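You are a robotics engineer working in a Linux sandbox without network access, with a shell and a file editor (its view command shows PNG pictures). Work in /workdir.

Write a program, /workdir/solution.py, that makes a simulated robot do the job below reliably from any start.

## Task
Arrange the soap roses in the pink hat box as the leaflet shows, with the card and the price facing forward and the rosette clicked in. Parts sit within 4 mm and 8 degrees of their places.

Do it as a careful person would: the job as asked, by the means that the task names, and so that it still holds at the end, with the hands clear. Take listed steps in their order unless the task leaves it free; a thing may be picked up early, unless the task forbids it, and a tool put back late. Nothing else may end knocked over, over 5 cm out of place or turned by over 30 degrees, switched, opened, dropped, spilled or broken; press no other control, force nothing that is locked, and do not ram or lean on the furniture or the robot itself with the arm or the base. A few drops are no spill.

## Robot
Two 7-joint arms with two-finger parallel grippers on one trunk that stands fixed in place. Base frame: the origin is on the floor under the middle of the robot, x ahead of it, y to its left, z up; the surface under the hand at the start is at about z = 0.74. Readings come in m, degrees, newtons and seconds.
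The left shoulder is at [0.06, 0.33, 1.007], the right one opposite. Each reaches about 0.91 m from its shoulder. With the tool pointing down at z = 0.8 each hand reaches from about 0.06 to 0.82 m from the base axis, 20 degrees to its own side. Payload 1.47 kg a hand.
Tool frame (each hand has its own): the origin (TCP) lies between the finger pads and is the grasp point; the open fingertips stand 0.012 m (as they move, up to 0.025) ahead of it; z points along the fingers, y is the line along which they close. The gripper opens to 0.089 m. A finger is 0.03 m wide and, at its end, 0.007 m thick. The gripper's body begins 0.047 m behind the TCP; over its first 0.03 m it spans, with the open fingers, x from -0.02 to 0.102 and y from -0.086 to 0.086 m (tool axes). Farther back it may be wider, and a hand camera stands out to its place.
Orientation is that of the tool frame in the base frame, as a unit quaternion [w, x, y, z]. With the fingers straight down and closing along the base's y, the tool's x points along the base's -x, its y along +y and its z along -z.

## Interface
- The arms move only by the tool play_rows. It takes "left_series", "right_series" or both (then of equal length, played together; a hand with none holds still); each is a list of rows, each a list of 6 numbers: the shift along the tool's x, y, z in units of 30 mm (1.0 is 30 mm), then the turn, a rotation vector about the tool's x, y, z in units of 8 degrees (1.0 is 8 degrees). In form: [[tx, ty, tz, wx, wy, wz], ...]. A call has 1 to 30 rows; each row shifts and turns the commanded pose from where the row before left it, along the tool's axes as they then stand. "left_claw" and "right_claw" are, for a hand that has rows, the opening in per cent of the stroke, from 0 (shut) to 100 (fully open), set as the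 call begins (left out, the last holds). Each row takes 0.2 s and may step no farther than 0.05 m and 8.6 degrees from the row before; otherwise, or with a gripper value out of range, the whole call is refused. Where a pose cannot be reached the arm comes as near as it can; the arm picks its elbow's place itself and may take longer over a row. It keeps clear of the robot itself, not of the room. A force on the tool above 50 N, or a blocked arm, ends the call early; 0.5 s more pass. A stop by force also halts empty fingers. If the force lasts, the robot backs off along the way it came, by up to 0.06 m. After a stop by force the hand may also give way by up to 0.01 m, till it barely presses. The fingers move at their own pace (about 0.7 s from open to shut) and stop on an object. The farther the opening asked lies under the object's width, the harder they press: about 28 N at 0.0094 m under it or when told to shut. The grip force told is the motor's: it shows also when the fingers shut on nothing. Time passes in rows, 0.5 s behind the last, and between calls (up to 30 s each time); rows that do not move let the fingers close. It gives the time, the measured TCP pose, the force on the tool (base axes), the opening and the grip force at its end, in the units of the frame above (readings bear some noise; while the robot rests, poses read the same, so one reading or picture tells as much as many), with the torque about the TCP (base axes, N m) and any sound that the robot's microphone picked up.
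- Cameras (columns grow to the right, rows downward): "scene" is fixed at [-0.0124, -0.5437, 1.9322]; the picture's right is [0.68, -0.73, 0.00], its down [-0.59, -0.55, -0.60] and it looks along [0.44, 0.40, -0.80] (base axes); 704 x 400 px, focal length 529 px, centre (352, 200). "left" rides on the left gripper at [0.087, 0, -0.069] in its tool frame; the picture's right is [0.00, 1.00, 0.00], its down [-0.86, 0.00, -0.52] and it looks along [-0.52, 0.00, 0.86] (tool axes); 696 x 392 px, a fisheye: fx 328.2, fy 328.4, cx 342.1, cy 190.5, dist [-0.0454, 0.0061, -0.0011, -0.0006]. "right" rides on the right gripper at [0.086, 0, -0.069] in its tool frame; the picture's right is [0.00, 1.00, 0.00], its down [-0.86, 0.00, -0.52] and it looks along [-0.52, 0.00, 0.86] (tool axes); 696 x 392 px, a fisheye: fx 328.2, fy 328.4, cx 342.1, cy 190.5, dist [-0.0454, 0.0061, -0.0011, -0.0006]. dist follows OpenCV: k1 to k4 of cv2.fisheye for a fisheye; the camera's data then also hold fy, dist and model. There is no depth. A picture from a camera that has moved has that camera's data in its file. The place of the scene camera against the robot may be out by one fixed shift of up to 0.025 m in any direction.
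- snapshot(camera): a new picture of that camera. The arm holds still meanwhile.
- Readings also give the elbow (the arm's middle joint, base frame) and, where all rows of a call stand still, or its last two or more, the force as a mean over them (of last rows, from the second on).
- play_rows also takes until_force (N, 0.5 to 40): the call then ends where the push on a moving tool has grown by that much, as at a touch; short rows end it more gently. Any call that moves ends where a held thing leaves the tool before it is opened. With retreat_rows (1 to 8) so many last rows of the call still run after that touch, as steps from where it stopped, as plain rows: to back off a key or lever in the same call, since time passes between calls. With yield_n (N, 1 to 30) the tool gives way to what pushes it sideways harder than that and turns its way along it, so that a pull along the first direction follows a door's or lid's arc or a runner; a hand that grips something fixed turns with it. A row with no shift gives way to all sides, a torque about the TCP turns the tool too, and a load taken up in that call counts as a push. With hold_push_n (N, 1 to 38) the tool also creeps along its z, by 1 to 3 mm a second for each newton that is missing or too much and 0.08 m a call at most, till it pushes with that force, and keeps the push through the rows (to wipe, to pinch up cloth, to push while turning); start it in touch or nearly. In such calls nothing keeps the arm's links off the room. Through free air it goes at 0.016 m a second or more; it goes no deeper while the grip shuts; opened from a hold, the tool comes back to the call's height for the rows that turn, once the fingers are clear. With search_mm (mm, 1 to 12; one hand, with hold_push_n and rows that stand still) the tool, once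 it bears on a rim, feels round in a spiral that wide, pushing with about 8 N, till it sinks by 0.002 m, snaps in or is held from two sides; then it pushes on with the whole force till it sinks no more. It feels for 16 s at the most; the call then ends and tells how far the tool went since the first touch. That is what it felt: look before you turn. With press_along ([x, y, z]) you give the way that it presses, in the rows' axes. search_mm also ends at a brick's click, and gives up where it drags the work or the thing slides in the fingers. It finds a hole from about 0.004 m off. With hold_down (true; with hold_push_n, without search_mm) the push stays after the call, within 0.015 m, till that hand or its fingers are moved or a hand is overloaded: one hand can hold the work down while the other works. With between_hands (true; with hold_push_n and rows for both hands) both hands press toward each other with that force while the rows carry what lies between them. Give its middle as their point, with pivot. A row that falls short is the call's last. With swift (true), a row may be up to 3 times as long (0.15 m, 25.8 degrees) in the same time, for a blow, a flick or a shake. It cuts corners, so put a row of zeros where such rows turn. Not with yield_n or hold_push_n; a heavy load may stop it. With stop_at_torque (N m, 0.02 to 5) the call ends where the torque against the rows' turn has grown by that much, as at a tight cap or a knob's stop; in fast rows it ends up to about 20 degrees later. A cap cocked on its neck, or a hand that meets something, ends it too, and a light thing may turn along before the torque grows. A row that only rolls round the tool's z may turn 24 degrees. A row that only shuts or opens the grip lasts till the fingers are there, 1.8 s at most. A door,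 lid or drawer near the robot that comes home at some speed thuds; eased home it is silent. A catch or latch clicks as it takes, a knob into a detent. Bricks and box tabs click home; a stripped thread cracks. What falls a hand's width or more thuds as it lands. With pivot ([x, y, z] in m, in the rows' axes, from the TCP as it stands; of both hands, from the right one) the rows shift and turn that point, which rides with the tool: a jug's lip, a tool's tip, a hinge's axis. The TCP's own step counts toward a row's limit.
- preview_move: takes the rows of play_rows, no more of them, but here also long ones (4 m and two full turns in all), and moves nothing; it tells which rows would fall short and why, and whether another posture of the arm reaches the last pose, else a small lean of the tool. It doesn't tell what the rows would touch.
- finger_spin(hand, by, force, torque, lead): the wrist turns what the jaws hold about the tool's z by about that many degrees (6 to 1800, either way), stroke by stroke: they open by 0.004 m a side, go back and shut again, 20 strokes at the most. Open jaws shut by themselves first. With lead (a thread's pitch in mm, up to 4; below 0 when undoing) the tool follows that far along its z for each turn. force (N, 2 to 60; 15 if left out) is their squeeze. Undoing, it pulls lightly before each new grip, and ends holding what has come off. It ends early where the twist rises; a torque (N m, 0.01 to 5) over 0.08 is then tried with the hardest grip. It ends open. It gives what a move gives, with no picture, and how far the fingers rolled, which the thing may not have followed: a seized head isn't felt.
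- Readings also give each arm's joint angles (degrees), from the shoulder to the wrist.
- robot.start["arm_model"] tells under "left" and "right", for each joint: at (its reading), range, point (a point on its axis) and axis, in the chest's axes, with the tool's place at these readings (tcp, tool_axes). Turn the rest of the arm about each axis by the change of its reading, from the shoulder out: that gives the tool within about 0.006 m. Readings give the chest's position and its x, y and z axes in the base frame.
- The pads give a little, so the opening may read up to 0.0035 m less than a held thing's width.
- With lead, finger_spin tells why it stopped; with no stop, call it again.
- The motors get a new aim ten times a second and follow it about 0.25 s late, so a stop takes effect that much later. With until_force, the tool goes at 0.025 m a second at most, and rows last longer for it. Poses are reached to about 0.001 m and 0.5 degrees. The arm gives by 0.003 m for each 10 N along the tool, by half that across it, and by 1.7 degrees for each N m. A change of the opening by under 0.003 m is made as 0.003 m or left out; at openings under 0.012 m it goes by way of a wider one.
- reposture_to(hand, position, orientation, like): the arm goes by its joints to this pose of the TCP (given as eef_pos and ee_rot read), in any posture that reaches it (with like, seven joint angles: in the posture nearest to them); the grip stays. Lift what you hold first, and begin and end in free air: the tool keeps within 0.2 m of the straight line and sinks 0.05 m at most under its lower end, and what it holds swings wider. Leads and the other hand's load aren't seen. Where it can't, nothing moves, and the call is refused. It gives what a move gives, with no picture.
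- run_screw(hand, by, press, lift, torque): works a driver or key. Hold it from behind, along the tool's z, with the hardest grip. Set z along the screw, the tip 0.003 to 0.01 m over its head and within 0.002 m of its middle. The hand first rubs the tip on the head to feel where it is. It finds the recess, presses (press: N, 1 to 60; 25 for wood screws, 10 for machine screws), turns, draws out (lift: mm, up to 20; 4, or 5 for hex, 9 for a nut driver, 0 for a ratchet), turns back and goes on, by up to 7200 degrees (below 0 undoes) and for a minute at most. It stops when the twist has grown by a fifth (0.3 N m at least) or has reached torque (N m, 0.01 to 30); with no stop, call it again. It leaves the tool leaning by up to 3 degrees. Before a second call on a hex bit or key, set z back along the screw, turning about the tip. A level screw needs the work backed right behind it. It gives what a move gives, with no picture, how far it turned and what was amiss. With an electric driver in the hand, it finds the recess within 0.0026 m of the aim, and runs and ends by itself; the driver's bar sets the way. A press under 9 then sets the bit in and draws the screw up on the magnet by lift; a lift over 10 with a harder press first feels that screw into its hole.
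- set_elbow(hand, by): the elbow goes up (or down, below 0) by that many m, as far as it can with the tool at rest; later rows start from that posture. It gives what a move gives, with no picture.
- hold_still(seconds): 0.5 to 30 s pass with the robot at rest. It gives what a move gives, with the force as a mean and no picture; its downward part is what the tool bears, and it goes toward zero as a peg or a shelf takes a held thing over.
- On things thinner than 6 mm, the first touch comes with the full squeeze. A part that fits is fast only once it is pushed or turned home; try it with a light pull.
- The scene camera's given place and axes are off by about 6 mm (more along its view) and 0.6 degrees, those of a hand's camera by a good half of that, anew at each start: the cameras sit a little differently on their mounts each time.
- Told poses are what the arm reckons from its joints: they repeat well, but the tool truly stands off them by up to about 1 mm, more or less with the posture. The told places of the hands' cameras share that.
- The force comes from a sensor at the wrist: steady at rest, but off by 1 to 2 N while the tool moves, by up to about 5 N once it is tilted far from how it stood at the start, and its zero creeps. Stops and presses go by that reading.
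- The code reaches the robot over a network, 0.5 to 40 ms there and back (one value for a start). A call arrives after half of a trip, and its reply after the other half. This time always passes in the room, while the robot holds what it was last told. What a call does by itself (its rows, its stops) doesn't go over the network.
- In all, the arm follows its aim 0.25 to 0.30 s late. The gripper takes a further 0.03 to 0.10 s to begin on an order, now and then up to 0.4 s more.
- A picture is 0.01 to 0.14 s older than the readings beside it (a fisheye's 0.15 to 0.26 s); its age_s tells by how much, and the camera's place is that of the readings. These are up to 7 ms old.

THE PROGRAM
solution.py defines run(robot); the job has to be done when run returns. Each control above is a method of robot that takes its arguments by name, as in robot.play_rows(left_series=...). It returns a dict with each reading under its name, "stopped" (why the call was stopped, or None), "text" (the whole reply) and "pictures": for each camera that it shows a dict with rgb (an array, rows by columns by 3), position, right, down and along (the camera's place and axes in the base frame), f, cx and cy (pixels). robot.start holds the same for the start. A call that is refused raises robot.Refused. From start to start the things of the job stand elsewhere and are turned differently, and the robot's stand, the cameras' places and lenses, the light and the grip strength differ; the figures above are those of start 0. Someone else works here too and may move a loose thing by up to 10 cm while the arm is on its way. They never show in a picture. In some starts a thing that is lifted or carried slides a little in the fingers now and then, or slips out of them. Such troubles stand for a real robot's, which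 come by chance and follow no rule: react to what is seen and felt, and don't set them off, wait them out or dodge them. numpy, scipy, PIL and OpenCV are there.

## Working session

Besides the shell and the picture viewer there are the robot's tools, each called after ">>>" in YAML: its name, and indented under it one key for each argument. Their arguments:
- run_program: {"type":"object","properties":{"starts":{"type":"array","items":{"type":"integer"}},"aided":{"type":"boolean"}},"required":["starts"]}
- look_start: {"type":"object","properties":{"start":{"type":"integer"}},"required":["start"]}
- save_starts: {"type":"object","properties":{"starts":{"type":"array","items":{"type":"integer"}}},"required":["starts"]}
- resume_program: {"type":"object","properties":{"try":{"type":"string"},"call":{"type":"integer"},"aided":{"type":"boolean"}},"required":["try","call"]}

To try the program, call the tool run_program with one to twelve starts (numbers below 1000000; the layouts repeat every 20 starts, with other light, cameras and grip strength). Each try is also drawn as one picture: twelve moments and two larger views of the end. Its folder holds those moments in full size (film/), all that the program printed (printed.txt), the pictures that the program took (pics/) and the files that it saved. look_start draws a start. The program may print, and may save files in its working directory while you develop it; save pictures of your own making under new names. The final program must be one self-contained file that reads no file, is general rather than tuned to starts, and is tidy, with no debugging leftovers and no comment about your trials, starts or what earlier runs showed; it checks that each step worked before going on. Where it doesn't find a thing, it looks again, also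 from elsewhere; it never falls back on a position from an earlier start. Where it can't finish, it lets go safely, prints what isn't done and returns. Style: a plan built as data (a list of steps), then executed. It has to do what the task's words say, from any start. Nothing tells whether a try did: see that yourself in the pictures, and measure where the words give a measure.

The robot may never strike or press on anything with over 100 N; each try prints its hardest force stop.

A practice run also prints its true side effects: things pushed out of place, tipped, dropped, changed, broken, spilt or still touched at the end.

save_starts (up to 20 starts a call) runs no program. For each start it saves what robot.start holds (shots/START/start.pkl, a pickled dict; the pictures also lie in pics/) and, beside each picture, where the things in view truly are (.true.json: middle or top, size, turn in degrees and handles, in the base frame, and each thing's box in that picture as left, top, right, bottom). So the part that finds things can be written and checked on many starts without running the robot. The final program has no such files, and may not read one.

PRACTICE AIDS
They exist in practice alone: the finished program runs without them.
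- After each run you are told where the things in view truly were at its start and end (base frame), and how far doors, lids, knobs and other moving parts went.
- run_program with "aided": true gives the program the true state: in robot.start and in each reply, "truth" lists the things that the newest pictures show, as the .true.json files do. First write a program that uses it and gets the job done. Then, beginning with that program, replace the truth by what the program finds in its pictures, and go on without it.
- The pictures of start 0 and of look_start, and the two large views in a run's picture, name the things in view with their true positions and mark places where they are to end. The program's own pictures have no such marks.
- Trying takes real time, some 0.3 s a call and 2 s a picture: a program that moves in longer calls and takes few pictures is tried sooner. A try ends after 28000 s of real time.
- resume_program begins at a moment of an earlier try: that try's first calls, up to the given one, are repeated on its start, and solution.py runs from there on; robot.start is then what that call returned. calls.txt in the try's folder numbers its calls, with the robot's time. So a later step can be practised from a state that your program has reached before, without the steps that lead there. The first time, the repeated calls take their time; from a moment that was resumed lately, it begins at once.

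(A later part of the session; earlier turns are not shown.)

```bash
cd /workdir; cat src/50_arm.py src/60_grips.py
```

```text
# ---------------------------------------------------------------- the arms

class Mishap(Exception):
    """Something went wrong that looking again and another try may mend."""


class NoWay(Mishap):
    """An arm cannot get to a pose."""


def gripper_balls(width):
    pad, tip = width / 2, reach(width)
    finger = np.r_[balls(0.0035, [-0.0125, -0.004, 0.004, 0.0125], [pad + 0.0035], [tip - 0.0035, tip - 0.011]),
                   balls(0.0065, [-0.0095, 0, 0.0095], [pad + 0.0065], tip - np.array([0.018, 0.028, 0.038])),
                   balls(0.012, [0], [pad + 0.014], [tip - 0.05]), balls(0.012, [0], [pad + 0.04], [tip - 0.07])]
    return np.r_[finger, finger * [1, -1, 1, 1], balls(0.028, [0], [-0.028, 0, 0.028], [-0.075]),
                 balls(0.022, [0.055, 0.092], [0], [-0.08]), balls(0.025, [-0.038], [0], [-0.1]),
                 balls(0.043, [0], [0], [-0.12, -0.16, -0.2, -0.24])]


@cache
def vantages():
    """Directions to look along, and for each the tool's pose with the camera at the origin."""
    ways = np.concatenate([unit(ring(np.sin(a), n, -np.cos(a))) for a, n in zip(np.radians([0, 17, 33, 48, 63, 80]), [1, 6, 12, 12, 12, 12])])
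    aimed = frame(R=turn(X, -10)) @ inverse(CAMERA)
    return np.repeat(ways, 12, 0), np.concatenate([frame(R=axes(way, Y + 0.1 * X)) @ spins(12) @ aimed for way in ways])


@dataclass
class Move:
    """A way for the tool: its poses, the joint angles at the first, how awkward it is and which option it was."""
    poses: np.ndarray
    q: np.ndarray
    cost: float
    option: int


class Arm:
    def __init__(self, robot, name, scene):
        self.robot, self.name, self.scene = robot, name, scene
        self.side = 1 if name == 'left' else -1
        self.kinematics = Kinematics(robot.start['arm_model'][name], np.array(robot.start['chest position']))
        self.camera = Camera()
        self.other = self.load = self.held_at = self.grip = None
        self.heard, self.touched, self.barred, self.trail = '', False, [], []
        self.read(robot.start)
        self.aim, self.asked = self.pose, STROKE
        self.rest = frame([0.3, 0.44 * self.side, 1.08], axes(-Z, X))

    @property
    def pads(self):
        return self.pose @ frame((reach(self.width) - 0.008) * Z)

    def read(self, reply):
        w, *v = reply[self.name + '_ee_rot']
        self.pose = frame(reply[self.name + '_eef_pos'] + self.camera.shift, Rotation.from_quat([*v, w]).as_matrix())
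        self.q = np.radians(reply[self.name + '_joint angles'])
        self.width, self.force = reply[self.name + '_grip_width'], np.array(reply[self.name + '_wrist_force'])
        self.heard += str(reply.get('heard') or '')
        if self.load:
            self.load.pose = self.pose @ self.held_at

    def correct(self, shift):
        """From now on this much is added to the arm's told positions."""
        self.aim = self.pose = shifted(self.pose, shift - self.camera.shift)
        self.camera.shift = shift

    def note(self, reply):
        """Takes in the reply to a call; gives why the call was stopped, if it was."""
        stopped = reply.get('stopped') or ''
        for arm in (self.other, self):
            arm.read(reply)
        for arm in (self, self.other):
            if arm.load and ('left the tool' in stopped or arm.width < arm.grip.feels[0]):
                self.aim = self.pose
                raise Mishap(f'the {arm.lose().name} slipped out of the fingers')
        return stopped

    @contextmanager
    def as_if(self, move):
        """Lets plans be made as if the arm stood where the move begins."""
        def stand(pose, q):
            self.pose, self.q, self.load.pose = pose, q, pose @ self.held_at

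        real = self.pose, self.q
        stand(move.poses[0], move.q)
        yield
        stand(*real)

    def hold(self, thing, grip):
        self.load, self.grip, self.held_at, thing.held = thing, grip, inverse(self.pose) @ thing.pose, grip.part

    def lose(self):
        thing, self.load = self.load, None
        thing.held = ''
        self.scene.forget(thing)
        return thing

    # ---- clearance

    def balls(self):
        """Spheres that fill the gripper and its load, in the tool frame."""
        load = [part.balls(self.held_at) for part in SOLIDS[self.load.kind]] if self.load else []
        return np.concatenate([gripper_balls(self.width), *load])

    def links(self, q):
        joints = self.kinematics.forward(q)[2]
        share = np.linspace(0, 1, 6)[:, None]
        return np.concatenate([joints[:, None, a] * (1 - share) + joints[:, None, b] * share for a, b in ((3, 4), (4, 5))], 1)

    def distance(self, points, ignore=()):
        """How far the points are from the bench's things and the other arm."""
        flat, other = points.reshape(-1, 3), self.other
        spheres = np.r_[carry_balls(other.pose, gripper_balls(other.width)), np.c_[other.links(other.q[None])[0], [0.055] * 12]]
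        gaps = self.scene.distance(flat, (*ignore, self.load))
        near = np.flatnonzero(cdist(flat, spheres[::8, :3]).min(1) < (0 if other in ignore else 0.25))
        gaps[near] = np.minimum(gaps[near], (cdist(flat[near], spheres[:, :3]) - spheres[:, 3]).min(1, initial=1))
        return gaps.reshape(points.shape[:-1])

    def clearance(self, poses, spheres, ignore=()):
        """The room round the spheres at each pose; the gripper's bulk also stays above the wooden racks."""
        points = carry(poses, spheres[:, :3])
        gaps = np.minimum(self.distance(points, ignore), points[..., 2] - TABLE - RACKS * (spheres[:, 2] < -0.03))
        return (gaps - spheres[:, 3]).min(1)

    def link_clearance(self, q, ignore=()):
        return self.distance(self.links(q), ignore).min(1) - 0.05

    # ---- planning

    def choose(self, paths, costs, needs, near=None, ignore=()):
        """The least awkward of the paths that the arm can follow; needs gives each pose's spheres and least clearance."""
        near = self.q if near is None else near
        for pose in self.barred:
            costs = costs + 5 * ((norm(paths[:, 0, :3, 3] - pose[:3, 3]) < 0.04) & (apart(paths[:, 0], pose) < 25))
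        order = np.argsort(costs)[:min(700, np.isfinite(costs).sum())]
        if not len(order):
            return None
        room = np.min([self.clearance(paths[order, k], spheres, ignore) - least for k, (spheres, least) in enumerate(needs)], 0)
        costs = costs.copy()
        costs[order] += 1.5 * ramp(room, 0.008, 0)
        order = sorted(order[room > 0], key=costs.__getitem__)
        best = None
        for batch in (order[k:k + 60] for k in range(0, len(order), 60)):
            if best and best.cost < costs[batch[0]] + 0.6:
                break
            first, reached = self.kinematics.solve(paths[batch, 0])
            batch, first = np.array(batch)[reached], first[reached]
            if not len(batch):
                continue
            q, strain = first, 0
            for poses in paths[batch].swapaxes(0, 1):
                q, reached = self.kinematics.follow(poses, q, steps=8)
                ends = ramp(np.minimum(q - self.kinematics.low, self.kinematics.high - q), 0.3, 0).sum(1)
                strain = np.maximum(strain, np.where(reached & (self.link_clearance(q, ignore) > 0.005), ends, np.inf))
            total = costs[batch] + strain + 0.15 * np.abs(first - near).max(1) + 0.3 * np.abs(first[:, 2])
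            k = total.argmin()
            if total[k] < (best.cost if best else np.inf):
                best = Move(paths[batch[k]], first[k], total[k], batch[k])
        return best

    def sweep(self, start, end):
        """The joint angles and the tool's poses on the straight way between two postures."""
        q = np.linspace(start, end, 3 + int(np.abs(end - start).max() / 0.06))
        return q, self.kinematics.forward(q)[0]

    def route(self, goal):
        """The shortest list of postures that leads to the goal through free air."""
        spheres = self.balls()

        def room(start, end):
            q, poses = self.sweep(start, end)
            return np.minimum(self.clearance(poses, spheres), self.link_clearance(q) + 0.01)

        def above(q):
            pose = self.kinematics.forward(q[None])[0][0]
            back = unit((self.kinematics.shoulder - pose[:3, 3]) * [1, 1, 0])
            away = unit((pose[:3, 3] - self.other.pose[:3, 3]) * [1, 1, 0])
            lifts = [0.06 * Z, 0.14 * Z, 0.08 * Z + 0.06 * back, 0.16 * Z + 0.12 * back, -0.1 * pose[:3, 2],
                     0.1 * self.side * Y, 0.08 * away + 0.02 * Z]
            raised, reached = self.kinematics.follow(np.array([shifted(pose, lift) for lift in lifts]), np.tile(q, (len(lifts), 1)))
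            return [[]] + [[q] for q in raised[reached]]

        least = min(0.018, room(self.q, self.q)[0] - 0.001, room(goal, goal)[0] - 0.001)
        if room(self.q, goal).min() > least:
            return [goal]
        between = self.kinematics.solve([shifted(self.rest, [0.05, -self.side * y, 0.04]) for y in (0, 0.2)])[0]
        between[:, 6] = (self.q[6] + goal[6]) / 2
        ways = [[self.q, *a, *b, *c, goal] for a, b, c in itertools.product(above(self.q), [[], *between[:, None]], above(goal))]
        ways += [[self.q, *self.trail[:k + 1], goal] for k in range(len(self.trail))]
        clear = {}
        for way in sorted(ways[1:], key=lambda way: (norm(np.diff(way, axis=0)) + 0.2).sum()):
            for leg in zip(way, way[1:]):
                key = np.r_[leg].tobytes()
                if key not in clear:
                    clear[key] = room(*leg).min() > least
                if not clear[key]:
                    break
            else:
                return way[1:]
        return None

    # ---- moving

    def play(self, poses, guard=None):
        """Takes the tool through the poses, a row each and till a touch if guarded; gives why it was stopped, if it was."""
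        for part in np.array_split(poses, -(-len(poses) // 30)):
            steps = inverse(np.r_[[self.aim], part[:-1]]) @ part
            rows = np.c_[steps[:, :3, 3] / 0.03, np.degrees(Rotation.from_matrix(steps[:, :3, :3]).as_rotvec()) / 8]
            options = {'until_force': guard} if guard else {}
            stopped = self.note(self.robot.play_rows(**{self.name + '_series': rows.tolist()}, **options))
            # Rows start from the commanded pose. The measured one stands for it, unless the tool may be pressing on something.
            self.aim = part[-1] if guard and not stopped else self.pose
            if stopped:
                break
        self.touched = bool(stopped)
        return stopped

    def reposture(self, pose, q):
        x, y, z, w = Rotation.from_matrix(pose[:3, :3]).as_quat().tolist()
        stopped = self.note(self.robot.reposture_to(hand=self.name, position=(pose[:3, 3] - self.camera.shift).tolist(),
                                                    orientation=[w, x, y, z], like=np.degrees(q).tolist()))
        self.aim = self.pose
        return stopped

    def swing(self, goal, pose=None):
        """Goes straight by the joints, in short pieces and by rows where that is refused; tells whether it kept to that way."""
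        self.trail = [self.q, *self.trail[:5]]
        q, poses = self.sweep(self.q, goal)
        rows = np.max([norm(np.diff(poses[:, :3, 3], axis=0)) / 0.04, apart(poses[1:], poses[:-1]) / 7,
                       np.abs(np.diff(q, axis=0)).max(1) / 0.12], 0)
        rows = np.r_[0, np.cumsum(rows + 1e-6)]
        shares = np.interp(np.linspace(0, rows[-1], 2 + int(rows[-1]))[1:], rows, np.linspace(0, 1, len(q)))
        q = self.q + shares[:, None] * (goal - self.q)
        poses = self.kinematics.forward(q)[0]
        poses[-1] = poses[-1] if pose is None else pose
        for piece in np.array_split(np.arange(len(q)), -(-len(q) // 11)):
            try:
                stopped = self.reposture(poses[piece[-1]], q[piece[-1]])
            except self.robot.Refused:
                stopped = self.play(poses[piece])
            if stopped:
                raise Mishap(f'the {self.name} arm was stopped on its way: {stopped}')
            if np.abs(self.q - q[piece[-1]]).max() > 0.7 or norm(self.pose[:3, 3] - poses[piece[-1], :3, 3]) > 0.006:
                return False
        return apart(self.pose, poses[-1]) < 3

    def travel(self, move):
        """Takes the tool through free air to where the move begins."""
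        pose = move.poses[0]
        if norm(pose[:3, 3] - self.aim[:3, 3]) < 0.025 and apart(pose, self.aim) < 15 and np.abs(move.q - self.q).max() < 1:
            self.slide(pose)
            return
        for _ in range(2):
            if not (way := self.route(move.q)):
                break
            if all(self.swing(q, pose if q is way[-1] else None) for q in way):
                return
        self.barred.append(pose)
        raise NoWay(f'the {self.name} arm found no free way')

    def attain(self, plan, purpose):
        """Goes to where the planned move begins; plans anew if there is no way to there."""
        for _ in range(6):
            if move := plan():
                with suppress(NoWay):
                    self.travel(move)
                    return move
        raise Mishap(f'the {self.name} hand has no room to {purpose}')

    def go(self, pose):
        q, reached = self.kinematics.solve(pose)
        if not reached[0]:
            raise Mishap(f'the {self.name} arm cannot reach a pose')
        self.travel(Move(pose[None], q[0], 0, 0))

    def park(self):
        if norm(self.pose[:3, 3] - self.rest[:3, 3]) > 0.01:
            self.go(self.rest)

    def slide(self, target, guard=None, pace=0.025):
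        """Moves the tool straight, so far a row and till a touch if guarded; gives how far short of the target it ends."""
        step = inverse(self.aim) @ target
        step = np.r_[step[:3, 3], Rotation.from_matrix(step[:3, :3]).as_rotvec()]
        count = min(1 + int(max(norm(step[:3]) / pace, np.degrees(norm(step[3:])) / 7)), 30)
        self.play(self.aim @ nudges(np.linspace(0, 1, count + 1)[1:, None] * step), guard)
        return norm(self.pose[:3, 3] - target[:3, 3])

    def probe(self, target, guard=5.0):
        """Slides so slowly that a touch does not shift the load in the fingers."""
        return self.slide(target, guard, pace=0.001)

    def claw(self, width):
        if width != self.asked:
            self.asked = width
            self.note(self.robot.play_rows(**{self.name + '_series': [[0] * 6], self.name + '_claw': 100 * width / STROKE}))

    def let_go(self):
        thing, self.load = self.load, None
        if thing is not self.other.load:
            thing.held = ''
        self.claw(self.grip.loose)

    def look(self):
        self.note(self.robot.hold_still(seconds=0.5))
        return Picture(self.robot.snapshot(camera=self.name)['pictures'][self.name], self.camera, self.width)

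    def view(self, target, wishes, like=None, ignore=(), distance=0.17):
        """A picture of the target, taken as nearly along one of the wished directions as may be."""
        pose, q = (like.poses[0], like.q) if like else (self.pose, self.q)
        ways, tools = vantages()
        ranges = np.repeat([distance, distance + 0.05], len(ways))
        ways = np.r_[ways, ways]
        tools = shifted(np.r_[tools, tools], target - ranges[:, None] * ways)
        hidden = self.distance(target - np.arange(0.035, 0.15, 0.012)[:, None] * ways[:, None], ignore).min(1)
        costs = (angle(ways[:, None], np.array(wishes)).min(1) / 22) ** 2 + apart(tools, pose) / 100 \
            + 10 * (ranges - distance) + 3 * ramp(hidden, 0.012, 0) + np.maximum(-tools[:, 0, 2], 0)
        if norm(self.other.pose[:3, 3] - target) < 0.15:
            wrists = tools[:, 1, 3] - 0.2 * tools[:, 1, 2]
            costs += 4 * ramp(self.side * (wrists - target[1]), 0.1, -0.02)
        self.attain(lambda: self.choose(tools[:, None], costs, [(self.balls(), 0.015)], q), 'look')
        return self.look()
# ---------------------------------------------------------------- grips and places

@dataclass
class Grip:
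    """A way to hold a thing. The holds are tool poses in its frame; a roll turns them about its z axis.

    Where the pads turn the thing as they shut, sits gives the holds that it ends in.
    """
    holds: np.ndarray
    costs: np.ndarray
    rolls: np.ndarray
    part: str
    opened: float
    shut: float
    feels: tuple
    loose: float
    sits: np.ndarray = None


def grip(part, way, points, depths, flips, leans, rolls, twists=None, **openings):
    """The fingers come this way and reach so deep beyond one of the points; later choices cost more."""
    sits, holds, costs = [], [], []
    for (i, point), (j, depth), (k, flip), lean in itertools.product(enumerate(points), enumerate(depths), enumerate(flips), leans):
        for twist in twists or [0]:
            sits.append(frame(point, way @ turn(Z, flip) @ turn(Y, lean)) @ frame((depth - reach(openings['shut'])) * Z))
            holds.append(sits[-1] @ frame(R=turn(Z, twist)))
            costs.append(0.4 * (i + j) + 0.1 * min(k, 1) + (lean / 22) ** 2 + abs(twist) / 7)
    return Grip(np.array(holds), np.array(costs), rolls, part, sits=twists and np.array(sits), **openings)


BY_KEY = grip('key', axes(-Z, Y), [[0.0017, 0, 0.0025]], [0], [0, 180], [0, -15, 15], spins(5),
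              opened=0.05, shut=0.0, feels=(0.028, 0.038), loose=0.05)

# The grips by which things are put in.
LAST_GRIPS = {
    'riser': grip('tube', axes(-Z, X), [0.008 * Z], [0], [0], [0, -15, 15], spins(24),
                  opened=0.036, shut=0.009, feels=(0.0105, 0.019), loose=0.036),
    'rose': grip('head', np.eye(3), [-0.023 * Z], [0], [0], [0, -10, 10, -20, 20, -30, 30, -40, 40], spins(24),
                 opened=0.056, shut=0.033, feels=(0.036, 0.046), loose=0.048),
    'rosette': grip('rim', np.eye(3), [[0.025, 0, -0.0055]], [0.009], [180, 0], [0, -10, 10], spins(1),
                    opened=0.058, shut=0.024, feels=(0.025, 0.05), loose=0.058),
    'price': grip('faces', axes(Z, Y), [0.001 * Z], [0], [0, 180], [0, -15, 15], spins(1),
                  opened=0.016, shut=0.0, feels=(0.0006, 0.005), loose=0.012),
    'card': grip('faces', axes(Z, Y), [-0.002 * Z], [0], [0, 180], [0, -15, 15, -30, 30], spins(1),
                 opened=0.016, shut=0.0, feels=(0.0006, 0.005), loose=0.012),
}

# The grips by which lying things are picked up for the other hand; the twisted ones serve where room is short.
FIRST_GRIPS = {
    'rose': [grip('stem', axes(-X, Z), [0.021 * Z, 0.028 * Z], [0.009, 0.006, 0.0035], [0, 180], [0, -15, 15, -30, 30], spins(24), [0],
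                  opened=0.016, shut=0.0, feels=(0.002, 0.009), loose=0.024),
             grip('stem', axes(-X, Z), [0.026 * Z], [0.006, 0.0035], [0, 180], [0, -15, 15], spins(24), [-20, 20, -40, 40],
                  opened=0.04, shut=0.0, feels=(0.002, 0.009), loose=0.024)],
    'rosette': [grip('post', axes(X, Z), [0.003 * Z], [0.011, 0.007], [0, 180], [0, -15, 15, -30, 30], spins(30)[[0, 1, -1]], [0],
                     opened=0.026, shut=0.0, feels=(0.004, 0.013), loose=0.022),
                grip('post', axes(X, Z), [0.003 * Z], [0.008], [0, 180], [0, -15, 15], spins(18)[[0, 1, -1]], [-20, 20, -40, 40],
                     opened=0.046, shut=0.0, feels=(0.004, 0.013), loose=0.022)],
}

# The grips by which a thing that lies badly is moved to a free spot.
ASIDE_GRIPS = {
    'rose': [grip('cheeks', axes(-X, Z), [-0.023 * Z], [0.005], [0, 180], [0, -15, 15, -30, 30], spins(24),
                  opened=0.052, shut=0.033, feels=(0.035, 0.046), loose=0.052),
             grip('tip', axes(-Z, X), [0.03 * Z], [0.006], [0], [0, -20, 20, -40, 40], spins(24),
                  opened=0.02, shut=0.0, feels=(0.002, 0.009), loose=0.02)],
    'rosette': [grip('edge', axes(X, Z), [[0.023, 0, -0.0055]], [0.004, 0.001], range(0, 360, 15), [0, -20, 20], spins(1),
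                     opened=0.06, shut=0.024, feels=(0.025, 0.05), loose=0.06)],
}


@dataclass
class Seating:
    """Heights over its seat at which a thing hovers, meets its opening, is surely in and is let go.

    It fits in so many turns. With rest, it is moved so far the way it leans, to lie against its hole's rim.
    """
    hover: float
    meets: float
    inside: float
    drop: float
    turns: int = 1
    rest: float = 0.0


@dataclass(eq=False)
class Place:
    """Where a thing belongs, in the frame of the box or of the riser."""
    kind: str
    base: str
    pose: np.ndarray
    seating: Seating
    colour: str = ''

    def takes(self, thing):
        return (thing.kind, thing.colour) == (self.kind, self.colour)


def standing(point):
    return frame(point, axes(-Z, X))


def leaning(hole, depth, slope):
    """A rose in this hole. It leans outward a little, which leaves room for its neighbours."""
    up = unit(Z + slope * unit(hole))
    return frame(hole - depth * Z + 0.041 * up, axes(-up, X))


ON_KEY = Place('riser', 'box', frame(RISER_HEIGHT * Z), Seating(0.06, 0.010, 0.013, 0.006, 5))
IN_SOCKET = Place('rosette', 'box', standing(SOCKET + 0.006 * Z), Seating(0.07, 0.017, 0.007, 0.002))
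IN_POCKET = Place('price', 'box', standing(POCKET + 0.035 * Z), Seating(0.07, 0.023, 0.010, -0.002))
IN_FOAM = [Place('rose', 'box', leaning(hole, 0.024, 0.06), Seating(0.10, 0.024, 0.017, 0.010, 24), ('pink', 'cream')[k % 2])
           for k, hole in enumerate(OUTER_HOLES)]
IN_RISER = [Place('rose', 'riser', leaning(hole, 0.018, 0.08), Seating(0.10, 0.018, 0.010, -0.005, 24, 0.002), 'red')
            for hole in INNER_HOLES]
IN_TUBE = Place('card', 'riser', standing(0.097 * Z), Seating(0.10, 0.030, 0.015, -0.003))
```

```bash
cd /workdir; sed -n 1,300p src/70_job.py
```

```text
# ---------------------------------------------------------------- the job

# Where the left camera stands to look over the bench, and how far it looks back; the right one mirrors it.
SURVEY = [(0.47, 0.41, 0.34), (0.58, 0.46, 0), (0.77, 0.40, 0), (0.75, 0.13, 0), (0.57, 0.18, 0), (0.43, 0.11, 0.22)]
FINDERS = {
    'rose': find_roses,
    'rosette': lambda pictures, colour: find_rosette(pictures),
    'card': lambda pictures, colour: find_sheets(pictures, 'card', TABLE + 0.105, 0.056),
    'price': lambda pictures, colour: find_sheets(pictures, 'price', TABLE + 0.065, 0.042),
}
# How far a found thing may be off, along and about its own axes.
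LYING_SLACK = {'rose': [0.004, 0.004, 0.004, 0.1, 0.1, 0], 'rosette': [0.004, 0.004, 0.004, 0.2, 0.2, 0.2]}
STANDING_SLACK = {'rose': [0.004, 0.004, 0.001, 0.02, 0.02, 0], 'rosette': LYING_SLACK['rosette'],
                  'card': [0.003, 0.003, 0.001, 0.03, 0.03, 0.08], 'price': [0.003, 0.003, 0.001, 0.03, 0.03, 0.08]}
# How far a held thing may be off, along and about the tool's axes, by the part that is held.
HELD_SLACK = {'stem': [0.002, 0.0015, 0.002, 0.02, 0.04, 0.02], 'post': [0.003, 0.0015, 0.003, 0.02, 0.12, 0.02],
              'head': [0.002, 0.0007, 0.002, 0.06, 0.1, 0], 'rim': [0.003, 0.0005, 0.003, 0.01, 0.1, 0.05],
              'faces': [0.002, 0.0012, 0.002, 0.012, 0.05, 0.005]}
# How far from its seat a thing's coloured part may show; what stands in a round hole leans a little.
SEEN_WITHIN = {'rose': 0.014, 'rosette': 0.009, 'price': 0.006, 'card': 0.014}
# Where an opening is felt for, round the place where it is seen.
SEARCH = np.r_[[0 * Z], ring(0.0026, 6)[[0, 3, 1, 4, 2, 5]]]
# The axis that points down when a thing is laid on the bench.
RESTS = {'riser': -Z, 'rose': X, 'rosette': X, 'price': X, 'card': X}


@dataclass
class Transfer:
    thing: Thing
    arm: Arm
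    grip: Grip
    move: Move
    cost: float


class Job:
    def __init__(self, robot, places):
        self.scene, self.places = Scene(), places
        self.arms = left, right = Arm(robot, 'left', self.scene), Arm(robot, 'right', self.scene)
        left.other, right.other = right, left
        self.box, self.snapped, self.troubles = None, False, []

    @property
    def holder(self):
        return next((arm for arm in self.arms if arm.load), None)

    @property
    def seated_riser(self):
        return next((thing for thing in self.scene.things if thing.kind == 'riser' and thing.place), None)

    def thing(self, kind):
        return next((thing for thing in self.scene.things if thing.kind == kind), None)

    def filling(self, place):
        return next((thing for thing in self.scene.things if thing.place is place), None)

    def seat_of(self, place):
        return self.thing(place.base).pose @ place.pose

    def troubles_with(self, thing):
        """How often picking something up has failed where this thing is."""
        return sum(norm(spot - thing.at) < 0.025 for spot in self.troubles)

    def nearest_arm(self, point):
        return self.arms[0 if point[1] > 0 else 1]

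    # ---- looking

    def survey(self):
        pictures = []
        for arm in self.arms:
            arm.claw(0.0)
            arm.other.park()
            own = []
            for x, y, back in SURVEY:
                arm.go(frame([x, y * arm.side, 1.09], axes(-Z - back * X, -Y)) @ inverse(CAMERA))
                own.append(arm.look())
            if arm.camera.wood is None:
                learn_wood(arm.camera, own)
            pictures += own
        if self.box is None:
            pose = find_box(pictures)
            if pose is None:
                raise Mishap('the box is not in sight')
            seen = np.array([self.calibrate(arm, pose) for arm in self.arms[::-1]])
            if norm(seen[0] - seen[1]) > 0.006:
                raise Mishap('the box moved while the cameras were set')
            for arm, at in zip(self.arms[::-1], seen):
                arm.correct(np.r_[seen.mean(0)[:2], FOAM] - at)
            if (pose := find_box(pictures)) is None:
                raise Mishap('the box is not in sight')
            self.box = Thing('box', pose)
            self.scene.things = [self.box]
        else:
            self.track_box(sorted(pictures, key=lambda picture: norm(picture.eye - self.box.at))[:4])
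        self.take_stock(pictures)
        self.scene.learn_heights(pictures)

    def calibrate(self, arm, box):
        """Shows the box's holes to the hand's camera from sides and turns that differ as much as may be."""
        arm.other.park()
        ways, tools = vantages()
        tools = shifted(tools, box[:3, 3] - 0.23 * ways)[ways[:, 2] < -0.8]
        costs, pictures = np.zeros(len(tools)), []
        for _ in range(5):
            arm.attain(lambda: arm.choose(tools[:, None], costs, [(arm.balls(), 0.02)]), 'look')
            pictures.append(arm.look())
            costs += 6 * np.exp(-(apart(tools, arm.pose) / 50) ** 2)
        if (seen := calibrate(arm.camera, pictures, box)) is None:
            raise Mishap('the box moved while the cameras were set')
        return seen

    def take_stock(self, pictures):
        """Lists the loose things that are still needed."""
        things = self.scene.things = [thing for thing in self.scene.things if thing.place or thing is self.box]
        if not self.thing('riser') and (pose := find_riser(pictures, self.box.pose)) is not None:
            things.append(Thing('riser', pose))
        needed = [(place.kind, place.colour) for place in self.places if not self.filling(place) and place.kind != 'riser']
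        found = [thing for kind, colour in dict.fromkeys(needed) for thing in FINDERS[kind](pictures, colour)]
        self.scene.boards = find_boards(pictures, [thing for thing in found if thing.upright and thing.score > 0.35])
        for thing in found:
            on_board = any(part.distance(np.r_[thing.at[:2], TABLE]) < 0.005 for part in self.scene.boards)
            if thing.upright and not on_board or thing.at[0] > 0.87 or abs(thing.at[1]) > 0.54:
                thing.score /= 2
        for thing in sorted(found, key=lambda thing: -thing.score * 0.8 ** self.troubles_with(thing)):
            middle = thing.solids[0].pose[:3, 3]
            room = 0.03 if thing.kind in ('card', 'price') else 0.012
            taken = any(other.solids[0].distance(np.r_[middle[:2], other.solids[0].pose[2, 3]]) < (room if other is self.box else 0.012)
                        for other in things)
            if (thing.kind, thing.colour) in needed and not taken and thing.score > 0.2:
                needed.remove((thing.kind, thing.colour))
                things.append(thing)
        if (rosette := self.thing('rosette')) and not rosette.place:
            self.orient(rosette, nearest_views(pictures, rosette.at, 4))

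    def orient(self, rosette, pictures):
        """Finds the way that the pin of the lying rosette points."""
        middle = rosette.solids[0].pose[:3, 3]
        sight = Sight(rosette.coats, pictures, rosette.pose, step=0.0008)
        starts = [frame(middle, axes(way, -Z)) @ frame(-SOLIDS['rosette'][0].pose[:3, 3]) for way in ring(1, 8)]
        poses = np.array([sight.fit(pose, [0.003] * 3 + [0.3] * 3, shifted(pose, middle - pose[:3, 3]), 12) for pose in starts])
        rosette.pose = poses[sight.score(poses).argmax()]

    def locate(self, thing, pictures):
        """Measures a thing that is about where it was thought to be."""
        holder = self.holder if thing.held else None
        if thing.kind == 'riser':
            pose, count = fit_ring(pictures, INNER_HOLES, thing.pose, [0.01, 0.01, 0.005, 0.05, 0.05, 0.2])
            found = count >= 6
        else:
            sight = Sight(thing.coats, pictures, thing.pose)
            slack = HELD_SLACK[thing.held] if holder else STANDING_SLACK[thing.kind] if thing.upright else LYING_SLACK[thing.kind]
            pose = sight.fit(thing.pose, slack, holder.pads if holder else None)
            match = sight.match(pose)
            found = match.mean(0).min() > (0.3 if thing.held == 'head' else 0.45) and match[-1].max() > 0.3
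        if not found:
            raise Mishap(f'the {thing.name} is not where it was expected')
        thing.pose = pose
        if holder:
            holder.hold(thing, holder.grip)

    def measure_box(self, pictures):
        """The box's pose by its open holes, and how many of the holes in sight bear that out and how many do not."""
        holes, riser = OUTER_HOLES, self.seated_riser
        sightings = [(picture, find_holes(picture, self.box.at + 0.014 * Z, 0.11)) for picture in pictures]
        if riser:
            holes = np.r_[holes, carry(inverse(self.box.pose) @ riser.pose, np.r_[INNER_HOLES, [TUBE * Z]])]
            sightings += [(picture, find_holes(picture, riser.at + TUBE * Z, 0.02, 'paper')) for picture in pictures]
        level = shifted(self.box.pose, (FOAM - self.box.at[2]) * Z)
        pose, count = fit_holes(sightings, holes, level, np.array([0.002, 0.002, 0.0003, 0, 0, 0.005]))
        return pose, count, sum(len(pixels) for _, pixels in sightings) - count

    def align(self, pictures):
        """Corrects the place of the box and all in it; tells whether the pictures show it there."""
        pose, agree, disagree = self.measure_box(pictures)
        if agree > disagree:
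            self.move_box(pose)
        return agree > disagree

    def register(self, picture):
        """Corrects a picture's place by the box's holes, so that what it shows is measured from the box."""
        pose, agree, disagree = self.measure_box([picture])
        if agree > disagree + 1:
            picture.told = self.box.pose @ inverse(pose) @ picture.told
        return picture

    def track_box(self, pictures):
        """Finds the box after it may have been shifted: roughly by its foam and its roses, then by its holes."""
        roses = [thing for thing in self.scene.things if thing.place and thing.kind == 'rose']
        foam = carry(self.box.pose, np.r_[ring(0.088, 20), ring(0.045, 10, RISER_HEIGHT * bool(self.seated_riser))])
        for rose in roses:
            foam = foam[norm((foam - rose.at)[:, :2]) > 0.035]
        marks = [('foam', foam), *[(rose.colour, rose.at + ring(0.014, 6, 0.03)) for rose in roses]]
        shifts = level_grid(0, 0.13, 0.004).reshape(-1, 1, 3)
        score = sum(vote(pictures, colour, shifts + points).sum(1) for colour, points in marks)
        pose = shifted(self.box.pose, shifts[score.argmax(), 0])
        before = self.box.pose
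        for trial in (fit_ring(pictures, OUTER_HOLES, pose, [0.01, 0.01, 0.0005, 0, 0, 0.1], 0.02)[0], pose, before):
            self.move_box(trial)
            if self.align(pictures):
                return True
        return False

    def find_box_again(self, arm):
        arm.other.park()
        for _ in range(2):
            if self.track_box([arm.view(self.box.at, [-Z + 0.25 * side * Y], distance=0.27) for side in (1, -1)]):
                return
        raise Mishap('the box is not in sight')

    def move_box(self, pose):
        change = pose @ inverse(self.box.pose)
        for thing in self.scene.things:
            if thing.place or thing is self.box:
                thing.pose = change @ thing.pose

    # ---- planning

    def plan_take(self, arm, thing, grip):
        """The best way in to the thing and up again: hover, near, grip, lifted."""
        held = bool(thing.held)
        tools = (thing.pose @ grip.rolls[:, None] @ grip.holds).reshape(-1, 4, 4)
        costs = np.tile(grip.costs, len(grip.rolls)) + (0 if held else (angle(tools[:, :3, 2], -Z) / 35) ** 2)
        paths = np.stack([tools @ frame(-0.055 * Z), tools @ frame(-0.025 * Z), tools, shifted(tools, (0 if held else 0.05) * Z)], 1)
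        spheres = gripper_balls(grip.opened)
        needs = [(spheres, 0.008), (spheres, 0.0005), (spheres, 0.0005), (spheres, -0.01)]
        return arm.choose(paths, costs, needs, ignore=[] if held else [arm.other])

    def plan_put(self, arm, place, hold):
        """The best way down to the place for a thing with this hold: hover, let go."""
        seating = place.seating
        tools = self.seat_of(place) @ spins(seating.turns) @ hold
        paths = np.stack([shifted(tools, seating.hover * Z), shifted(tools, max(seating.drop, 0) * Z)], 1)
        spheres = gripper_balls(LAST_GRIPS[place.kind].loose)
        return arm.choose(paths, np.zeros(len(tools)), [(spheres, 0.012), (spheres, -0.001)], ignore=[arm.other])

    def last_grip(self, arm, place):
        """The grip by which this arm can put a thing in the place; each hold bears the cost of that."""
        grip = LAST_GRIPS[place.kind]
        puts = [self.plan_put(arm, place, hold) for hold in grip.holds]
        return replace(grip, costs=grip.costs + [put.cost if put else np.inf for put in puts])

    def plan_transfer(self, place, things):
        """Which thing goes to the place, by which hands and with which grips."""
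        lasts, plans = {arm: self.last_grip(arm, place) for arm in self.arms}, []
        for thing in things:
            troubles = self.troubles_with(thing)
            for arm in self.arms:
                ways = [(lasts[arm], 4 * troubles + (0 if thing.upright else 5))]
                if not thing.upright:
                    ways += [(grip, 4 * troubles + 1 + lasts[arm.other].costs.min()) for grip in FIRST_GRIPS.get(thing.kind, [])]
                    ways += [(grip, 2 * troubles + 10) for grip in ASIDE_GRIPS.get(thing.kind, [])]
                for grip, more in ways:
                    if more < min([np.inf] + [plan.cost for plan in plans]) and (move := self.plan_take(arm, thing, grip)):
                        plans.append(Transfer(thing, arm, grip, move, move.cost + more))
            if any(plan.cost < 5 for plan in plans):
                break
        return min(plans, key=lambda plan: plan.cost, default=None)

    # ---- picking up

    def side_views(self, arm, thing, move, count):
        """Pictures from beside the line of sight that the hand will have when it hovers over the thing."""
        hover = move.poses[0]
        sight = unit(thing.at - carry(hover, CAMERA[:3, 3]))
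        wishes = [sight + side * 0.8 * hover[:3, 1] for side in (1, -1)]
        return [arm.view(thing.at, some, move, [thing]) for some in ([wishes] if count == 1 else [wishes[:1], wishes[1:]])]

    def close_on(self, arm, thing, grip):
        """Goes in to the measured thing and shuts the fingers."""
        move = arm.attain(lambda: self.plan_take(arm, thing, grip), f'grip the {thing.name}')
        arm.claw(grip.opened)
        if arm.slide(move.poses[2], guard=4) > 0.003 and arm.slide(move.poses[2], guard=4) > 0.003:
            arm.slide(move.poses[0])
            arm.barred.append(move.poses[0])
            raise Mishap(f'the fingers met something at the {thing.name}')
        arm.claw(grip.shut)
        if not grip.feels[0] < arm.width < grip.feels[1]:
            arm.claw(grip.opened)
            arm.slide(move.poses[0])
            raise Mishap(f'the fingers missed the {thing.name}')
        if grip.sits is not None:
            thing.pose = arm.pose @ inverse(grip.sits[move.option % len(grip.sits)])
        arm.hold(thing, grip)
        return move

    def pick_up(self, arm, thing, grip, move):
        """Measures the thing from the side and from above, grips it and lifts it."""
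        arm.other.park()
        pictures = self.side_views(arm, thing, move, 1 if thing.kind == 'rose' else 2)
        if thing.kind == 'rosette' and not thing.upright:
            self.orient(thing, pictures)
        arm.attain(lambda: self.plan_take(arm, thing, grip), f'grip the {thing.name}')
        arm.claw(grip.opened)
        self.locate(thing, pictures + [arm.look()])
        arm.slide(self.close_on(arm, thing, grip).poses[3])

    def fetch(self, place):
        """Gets a thing for the place into a hand that can put it in."""
        if not self.holder:
```

```bash
cd /workdir; sed -n 301,560p src/70_job.py; cat src/90_plan.py
```

```text
            things = [thing for thing in self.scene.things if place.takes(thing) and not thing.place]
            if not things:
                raise Mishap('it is not in sight')
            plan = self.plan_transfer(place, sorted(things, key=lambda thing: (not thing.upright, norm(thing.at - self.box.at))))
            if plan is None:
                raise Mishap('no hand can bring it there')
            self.troubles.append(plan.thing.at.copy())
            self.pick_up(plan.arm, plan.thing, plan.grip, plan.move)
            self.troubles.pop()
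            if any(plan.grip is grip for grip in ASIDE_GRIPS.get(place.kind, [])):
                self.set_down(plan.arm)
                raise Mishap(f'the {plan.thing.name} lay badly and was moved to a free spot')
        if self.holder.load.held != LAST_GRIPS[place.kind].part:
            self.hand_over(self.holder, self.last_grip(self.holder.other, place))
        return self.holder

    def plan_offer(self, giver, grip):
        """Where the giver holds its thing out aslant, so that the other hand can take it from above."""
        held = inverse(giver.held_at)
        options = grid([0.39, 0.45], [0.08, 0.2, -0.02], [0.94, 1.0], [50, 70], [0, -30, 30], [0, -30, 30])
        poses = np.array([frame([x, y * giver.side, z], axes(turn(Z, swing) @ turn(X, slope * giver.side) @ -Z, -Z)
                                @ turn(Z, roll - azimuth(held[:3, 2]))) for x, y, z, slope, swing, roll in options])
        costs = np.abs(options - options[0]) @ [4, 4, 6, 0.01, 0.015, 0.015]
        costs += 2 * (norm((poses[:, :3, 3] - self.box.at)[:, :2]) < BOX_RADIUS + 0.05)
        paths = np.stack([poses @ held, poses @ held @ frame(-0.06 * Z)], 1)
        for _ in range(10):
            offer = giver.choose(paths, costs, [(giver.balls(), 0.03), (giver.balls(), 0.015)])
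            if offer is None:
                break
            with giver.as_if(offer):
                move = self.plan_take(giver.other, giver.load, grip)
            if move:
                return offer
            costs += 3 * np.exp(-(apart(poses, poses[offer.option]) / 25) ** 2)
        return None

    def hand_over(self, giver, grip):
        thing, taker = giver.load, giver.other
        taker.park()
        offer = giver.attain(lambda: self.plan_offer(giver, grip), f'hold out the {thing.name}')
        wishes = [0.7 * side * giver.pose[:3, 1] - Z for side in (1, -1)]
        pictures = [taker.view(thing.solids[0].pose[:3, 3], wishes, self.plan_take(taker, thing, grip), [thing])]
        if thing.kind == 'rosette':
            taker.attain(lambda: self.plan_take(taker, thing, grip), f'take the {thing.name}')
            taker.claw(grip.opened)
            pictures.append(taker.look())
        self.locate(thing, pictures)
        self.close_on(taker, thing, grip)
        giver.let_go()
        giver.slide(offer.poses[1])
        giver.park()

    # ---- putting in

    def inspect(self, arm, swing):
        """Two pictures of the held thing that the other hand's camera takes from the side."""
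        kind, front = arm.load.kind, self.box.pose[:3, 0]
        target = carry(arm.load.pose, (0.06 if kind == 'card' else 0.02) * Z)
        if kind == 'price':
            # White paper shows best with the foam behind it.
            pictures = [arm.other.view(target, [turn(Z, swing / 3 + by) @ -front - 0.95 * Z]) for by in (35 * arm.side, -35 * arm.side)]
        else:
            sides = [side * unit(arm.pose[:3, 1] * [1, 1, 0]) for side in (1, -1)]
            firsts = ring(1, 12) if kind != 'rosette' and not swing else [turn(Z, swing + by) @ side for side in sides for by in (-25, 25)]
            pictures = [arm.other.view(target, np.array(firsts) - 0.45 * Z)]
            first = unit((target - pictures[0].eye) * [1, 1, 0])
            pictures.append(arm.other.view(target, [turn(Z, by) @ first - 0.45 * Z for by in (-90, -75, 75, 90)]))
        arm.other.park()
        return pictures

    def feel_in(self, arm, place, tool):
        """Lowers the held thing to where the tool has it seated, unless it comes to bear on the opening's rim."""
        seating = place.seating
        arm.slide(shifted(tool, (seating.meets + 0.005) * Z), guard=4)
        arm.aim, unloaded = arm.pose, arm.force
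        arm.probe(shifted(tool, seating.inside * Z), guard=6)
        if arm.touched or (arm.force - unloaded)[2] > 2:
            arm.slide(shifted(tool, (seating.meets + 0.005) * Z))
            return False
        short = arm.probe(shifted(tool, seating.drop * Z))
        if short > 0.003 - min(seating.drop, 0):
            arm.probe(shifted(arm.aim, -short * Z), guard=7)
        if seating.rest:
            arm.probe(shifted(arm.aim, -seating.rest * unit(self.seat_of(place)[:3, 2] * [1, 1, 0])))
        return True

    def seat(self, arm, place):
        """Lowers the held thing into its place and lets go. A rose gives in the fingers, so it is measured anew after each miss."""
        thing, searched = arm.load, False
        for attempt, swing in enumerate((0, 35, -35, 0)):
            arm.other.park()
            move = arm.attain(lambda: self.plan_put(arm, place, inverse(arm.held_at)), f'put the {thing.name} in')
            pictures = [] if thing.kind == 'riser' else self.inspect(arm, swing)
            searched = not self.align([arm.look()]) and not searched
            if searched:
                self.find_box_again(arm.other)
                continue
            if pictures:
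                self.locate(thing, [self.register(picture) for picture in pictures])
            tool = self.seat_of(place) @ spins(place.seating.turns)[move.option] @ inverse(arm.held_at)
            offsets = SEARCH[:1] if thing.kind in ('rose', 'card') and attempt < 2 else SEARCH
            if any(self.feel_in(arm, place, shifted(tool, offset)) for offset in offsets):
                arm.let_go()
                thing.pose, thing.place = self.seat_of(place), place
                arm.slide(shifted(arm.aim, 0.06 * Z))
                return thing
            arm.slide(shifted(tool, place.seating.hover * Z))
        raise Mishap(f'the {thing.name} does not go in')

    def shows(self, thing, pictures):
        """Whether the pictures show the thing in its place."""
        if not self.align(pictures) and len(pictures) > 1:
            self.track_box(pictures)
        if thing.kind == 'riser':
            thing.pose, count = fit_ring(pictures, INNER_HOLES, thing.pose, [0.01, 0.01, 0.005, 0.05, 0.05, 0.2])
            seated = count >= 6 and norm(thing.at - self.seat_of(thing.place)[:3, 3]) < 0.004 and angle(thing.pose[:3, 2], Z) < 3
            level = frame(np.r_[thing.at[:2], self.box.at[2] + RISER_HEIGHT], turn(Z, azimuth(thing.pose[:3, 0])))
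            thing.pose = fit_ring(pictures, INNER_HOLES, level, [0.01, 0.01, 0, 0, 0, 0.2])[0]
            return seated
        sight = Sight(thing.coats[-1:], pictures, thing.pose)
        pose = sight.fit(thing.pose, [0.001, 0.001, 0.001, 0, 0, 0])
        return sight.match(pose).max() > 0.55 and norm(pose[:3, 3] - thing.at) < SEEN_WITHIN[thing.kind]

    def verify(self, arm, thing):
        """Checks that the thing stays in its place; a doubt is settled by closer looks."""
        if thing.kind == 'rose' and self.shows(thing, [arm.look()]):
            return
        ahead = -self.box.pose[:3, 0] * (0.1 if thing.kind in ('riser', 'rose') else 0.7)
        aside = self.box.pose[:3, 1]
        for swing in (0.4, 0.2):
            if self.shows(thing, [arm.view(thing.at, [ahead + side * swing * aside - Z], ignore=[thing], distance=0.2) for side in (1, -1)]):
                return
        self.scene.forget(thing)
        raise Mishap(f'the {thing.name} is not in its place')

    def put(self, place):
        arm = self.fetch(place)
        arm.heard = ''
        thing = self.seat(arm, place)
        self.snapped |= thing.kind == 'rosette' and 'snap' in arm.heard
        self.verify(arm, thing)

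    def click_in(self):
        """Presses the rosette's post down with the shut fingertips till it snaps."""
        rosette = self.thing('rosette')
        if self.snapped:
            return
        if not rosette or not rosette.place:
            raise Mishap('the rosette is not in its socket')

        def plan():
            tips = rosette.pose @ frame([-0.002, 0, -0.005]) @ spins(2) @ frame(-reach(0) * Z)
            return arm.choose(np.stack([shifted(tips, 0.05 * Z), tips], 1), np.zeros(2), [(gripper_balls(0), -1)] * 2)

        arm = min(self.arms, key=lambda arm: norm(arm.pose[:3, 3] - rosette.at))
        arm.other.park()
        arm.claw(0.0)
        arm.attain(plan, 'press the rosette')
        if not self.align([arm.look()]):
            self.find_box_again(arm)
        move, arm.heard = arm.attain(plan, 'press the rosette'), ''
        arm.slide(shifted(move.poses[1], 0.012 * Z), guard=4)
        for force in (8, 15, 22, 29):
            arm.probe(shifted(move.poses[1], -0.001 * force * Z), guard=force)
            if 'snap' in arm.heard or arm.pose[2, 3] < move.poses[1][2, 3] - 0.0035:
                break
        arm.slide(move.poses[0])
        self.snapped = 'snap' in arm.heard
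        self.verify(arm, rosette)
        if not self.snapped:
            raise Mishap('the rosette does not click in')

    # ---- the box's turn, and mending

    def face_box(self):
        """Turns the box by its key if its front does not face the robot."""
        def swing():
            return wrap(180 - azimuth(self.box.pose[:3, 0]))

        if abs(swing()) > 40:
            self.turn_box(swing())
        if abs(swing()) > 40:
            raise Mishap('the box still faces away')

    def turn_box(self, swing):
        """Lifts the box a little by its key and turns it on the spot."""
        def plan():
            tools = (box.pose @ BY_KEY.rolls[:, None] @ BY_KEY.holds).reshape(-1, 4, 4)
            ways = [np.array([frame(box.at + 0.01 * Z, turn(Z, share * by)) @ frame(-box.at) for share in np.linspace(0, 1, 7)])
                    for by in (swing, swing - 360 * np.sign(swing))]
            paths = np.concatenate([np.concatenate([shifted(tools, 0.06 * Z)[:, None], tools[:, None], way @ tools[:, None]], 1) for way in ways])
            costs = np.concatenate([np.tile(BY_KEY.costs, len(BY_KEY.rolls)) + extra for extra in (0, 1)])
            return arm.choose(paths, costs, [(gripper_balls(BY_KEY.opened), 0.005)] * paths.shape[1], ignore=[box])

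        box, arm = self.box, self.nearest_arm(self.box.at)
        self.find_box_again(arm)
        arm.attain(plan, 'turn the box')
        arm.claw(BY_KEY.opened)
        if not self.align([arm.look()]):
            raise Mishap('the box is not where it was expected')
        move = arm.attain(plan, 'turn the box')
        try:
            if arm.slide(move.poses[1], guard=4) > 0.003:
                raise Mishap('the fingers met something at the key')
            arm.claw(BY_KEY.shut)
            if not BY_KEY.feels[0] < arm.width < BY_KEY.feels[1]:
                raise Mishap('the fingers missed the key')
            arm.hold(box, BY_KEY)
            for pose in move.poses[2:]:
                arm.slide(pose)
            arm.slide(shifted(arm.aim, -0.011 * Z), guard=5)
        finally:
            arm.load = None
            arm.claw(BY_KEY.loose)
            arm.slide(shifted(arm.aim, 0.06 * Z))
            box.pose = frame(np.r_[box.at[:2], FOAM], turn(Z, azimuth(box.pose[:3, 0])))
        pose = find_box([arm.view(box.at, [-Z + 0.4 * side * Y], distance=0.22) for side in (1, -1)])
        if pose is None:
            raise Mishap('the box is not in sight')
        box.pose = pose

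    def plan_set_down(self, arm):
        """A way to lay the held thing low on a free part of the bench: hover, just above it."""
        thing, spheres = arm.load, arm.balls()
        spots = grid(np.arange(0.3, 0.6, 0.03), np.arange(-0.48, 0.5, 0.04), [TABLE + 0.07])
        costs = 100 * (0.07 - self.scene.distance(spots, [thing])) + 2 * norm(spots - [0.36, 0.2 * arm.side, TABLE])
        spots, costs = spots[np.argsort(costs)[:8]] * [1, 1, 0], np.sort(costs)[:8]
        tools = np.concatenate([frame(R=axes(way, Y + 0.1 * X)) @ spins(12) for way in vantages()[0][::12]])
        lows = carry(tools, spheres[:, :3])[..., 2] - spheres[:, 3] - RACKS * (spheres[:, 2] < -0.03)
        tools = shifted(tools, (TABLE + 0.004 - lows.min(1))[:, None] * Z)
        middles = (tools @ arm.held_at @ SOLIDS[thing.kind][0].pose)[:, :3, 3]
        rests = (middles[:, 2] - TABLE) / 0.008 + (angle((tools @ arm.held_at)[:, :3, :3] @ RESTS[thing.kind], -Z) / 30) ** 2 * (thing.kind != 'rose')
        tools = np.concatenate([shifted(tools, spot - middles * [1, 1, 0]) for spot in spots])
        paths = np.stack([shifted(tools, 0.07 * Z), tools], 1)
        return arm.choose(paths, (costs[:, None] + rests).ravel(), [(spheres, 0.012), (spheres, 0.0)])

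    def set_down(self, arm):
        arm.other.park()
        move = arm.attain(lambda: self.plan_set_down(arm), f'set the {arm.load.name} down')
        arm.slide(shifted(move.poses[1], -0.002 * Z), guard=4)
        arm.let_go()
        arm.slide(arm.aim @ frame(-0.05 * Z))

    def recover(self, place):
        """Gets to know again where everything is. A held thing is kept for another try; a sheet is not laid flat."""
        arm = self.holder
        if arm and place and place.takes(arm.load) and arm.load.retries < (TRIES if arm.grip.part == 'faces' else 1):
            arm.load.retries += 1
            self.find_box_again(arm.other)
            return
        if arm:
            self.set_down(arm)
        self.survey()

    def finish(self):
        if self.holder:
            self.set_down(self.holder)
        for arm in self.arms:
            arm.park()
# ---------------------------------------------------------------- the plan

TRIES, MOST_MISHAPS = 6, 30


@dataclass(eq=False)
class Step:
    """Stages are taken in their order; within a stage a step that fails is put off behind the others."""
    stage: int
    name: str
    action: object
    place: Place = None


def far_first(places):
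    return sorted(enumerate(places, 1), key=lambda numbered: numbered[1].pose[0, 3])


PLAN = [
    Step(0, 'look over the bench', Job.survey),
    Step(1, 'turn the box to the front', Job.face_box),
    Step(2, 'riser on the key', Job.put, ON_KEY),
    Step(3, 'rosette in its socket', Job.put, IN_SOCKET),
    Step(4, 'rosette clicked in', Job.click_in),
    Step(5, 'price in its pocket', Job.put, IN_POCKET),
    *[Step(6, f'{place.colour} rose in outer hole {k}', Job.put, place) for k, place in far_first(IN_FOAM)],
    *[Step(7, f'red rose in inner hole {k}', Job.put, place) for k, place in far_first(IN_RISER)],
    Step(8, 'card in the tube', Job.put, IN_TUBE),
    Step(9, 'hands clear', Job.finish),
]


def run(robot):
    job = Job(robot, [step.place for step in PLAN if step.place])
    finished, failures, shaken = set(), Counter(), False

    def is_done(step):
        return job.filling(step.place) if step.place else step in finished

    def is_due(step):
        if step.action == Job.survey or step.action == Job.finish:
            return failures[step] < TRIES
        has_base = job.box and (not step.place or step.place.base == 'box' or job.seated_riser)
        return has_base and failures[step] < TRIES and failures.total() < MOST_MISHAPS

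    def urgency(step):
        in_hand = job.holder and step.place and step.place.takes(job.holder.load)
        return step.stage, not in_hand, failures[step]

    while due := [step for step in PLAN if not is_done(step) and is_due(step)]:
        step = min(due, key=urgency)
        try:
            if shaken and step.action not in (Job.survey, Job.finish):
                job.recover(step.place)
            step.action(job, *[step.place] if step.place else [])
            finished.add(step)
            shaken = False
        except (Mishap, robot.Refused) as mishap:
            print(f'{step.name}: {mishap}')
            failures[step] += 1
            shaken = True
    for step in PLAN:
        if not is_done(step):
            print('not done:', step.name)
```

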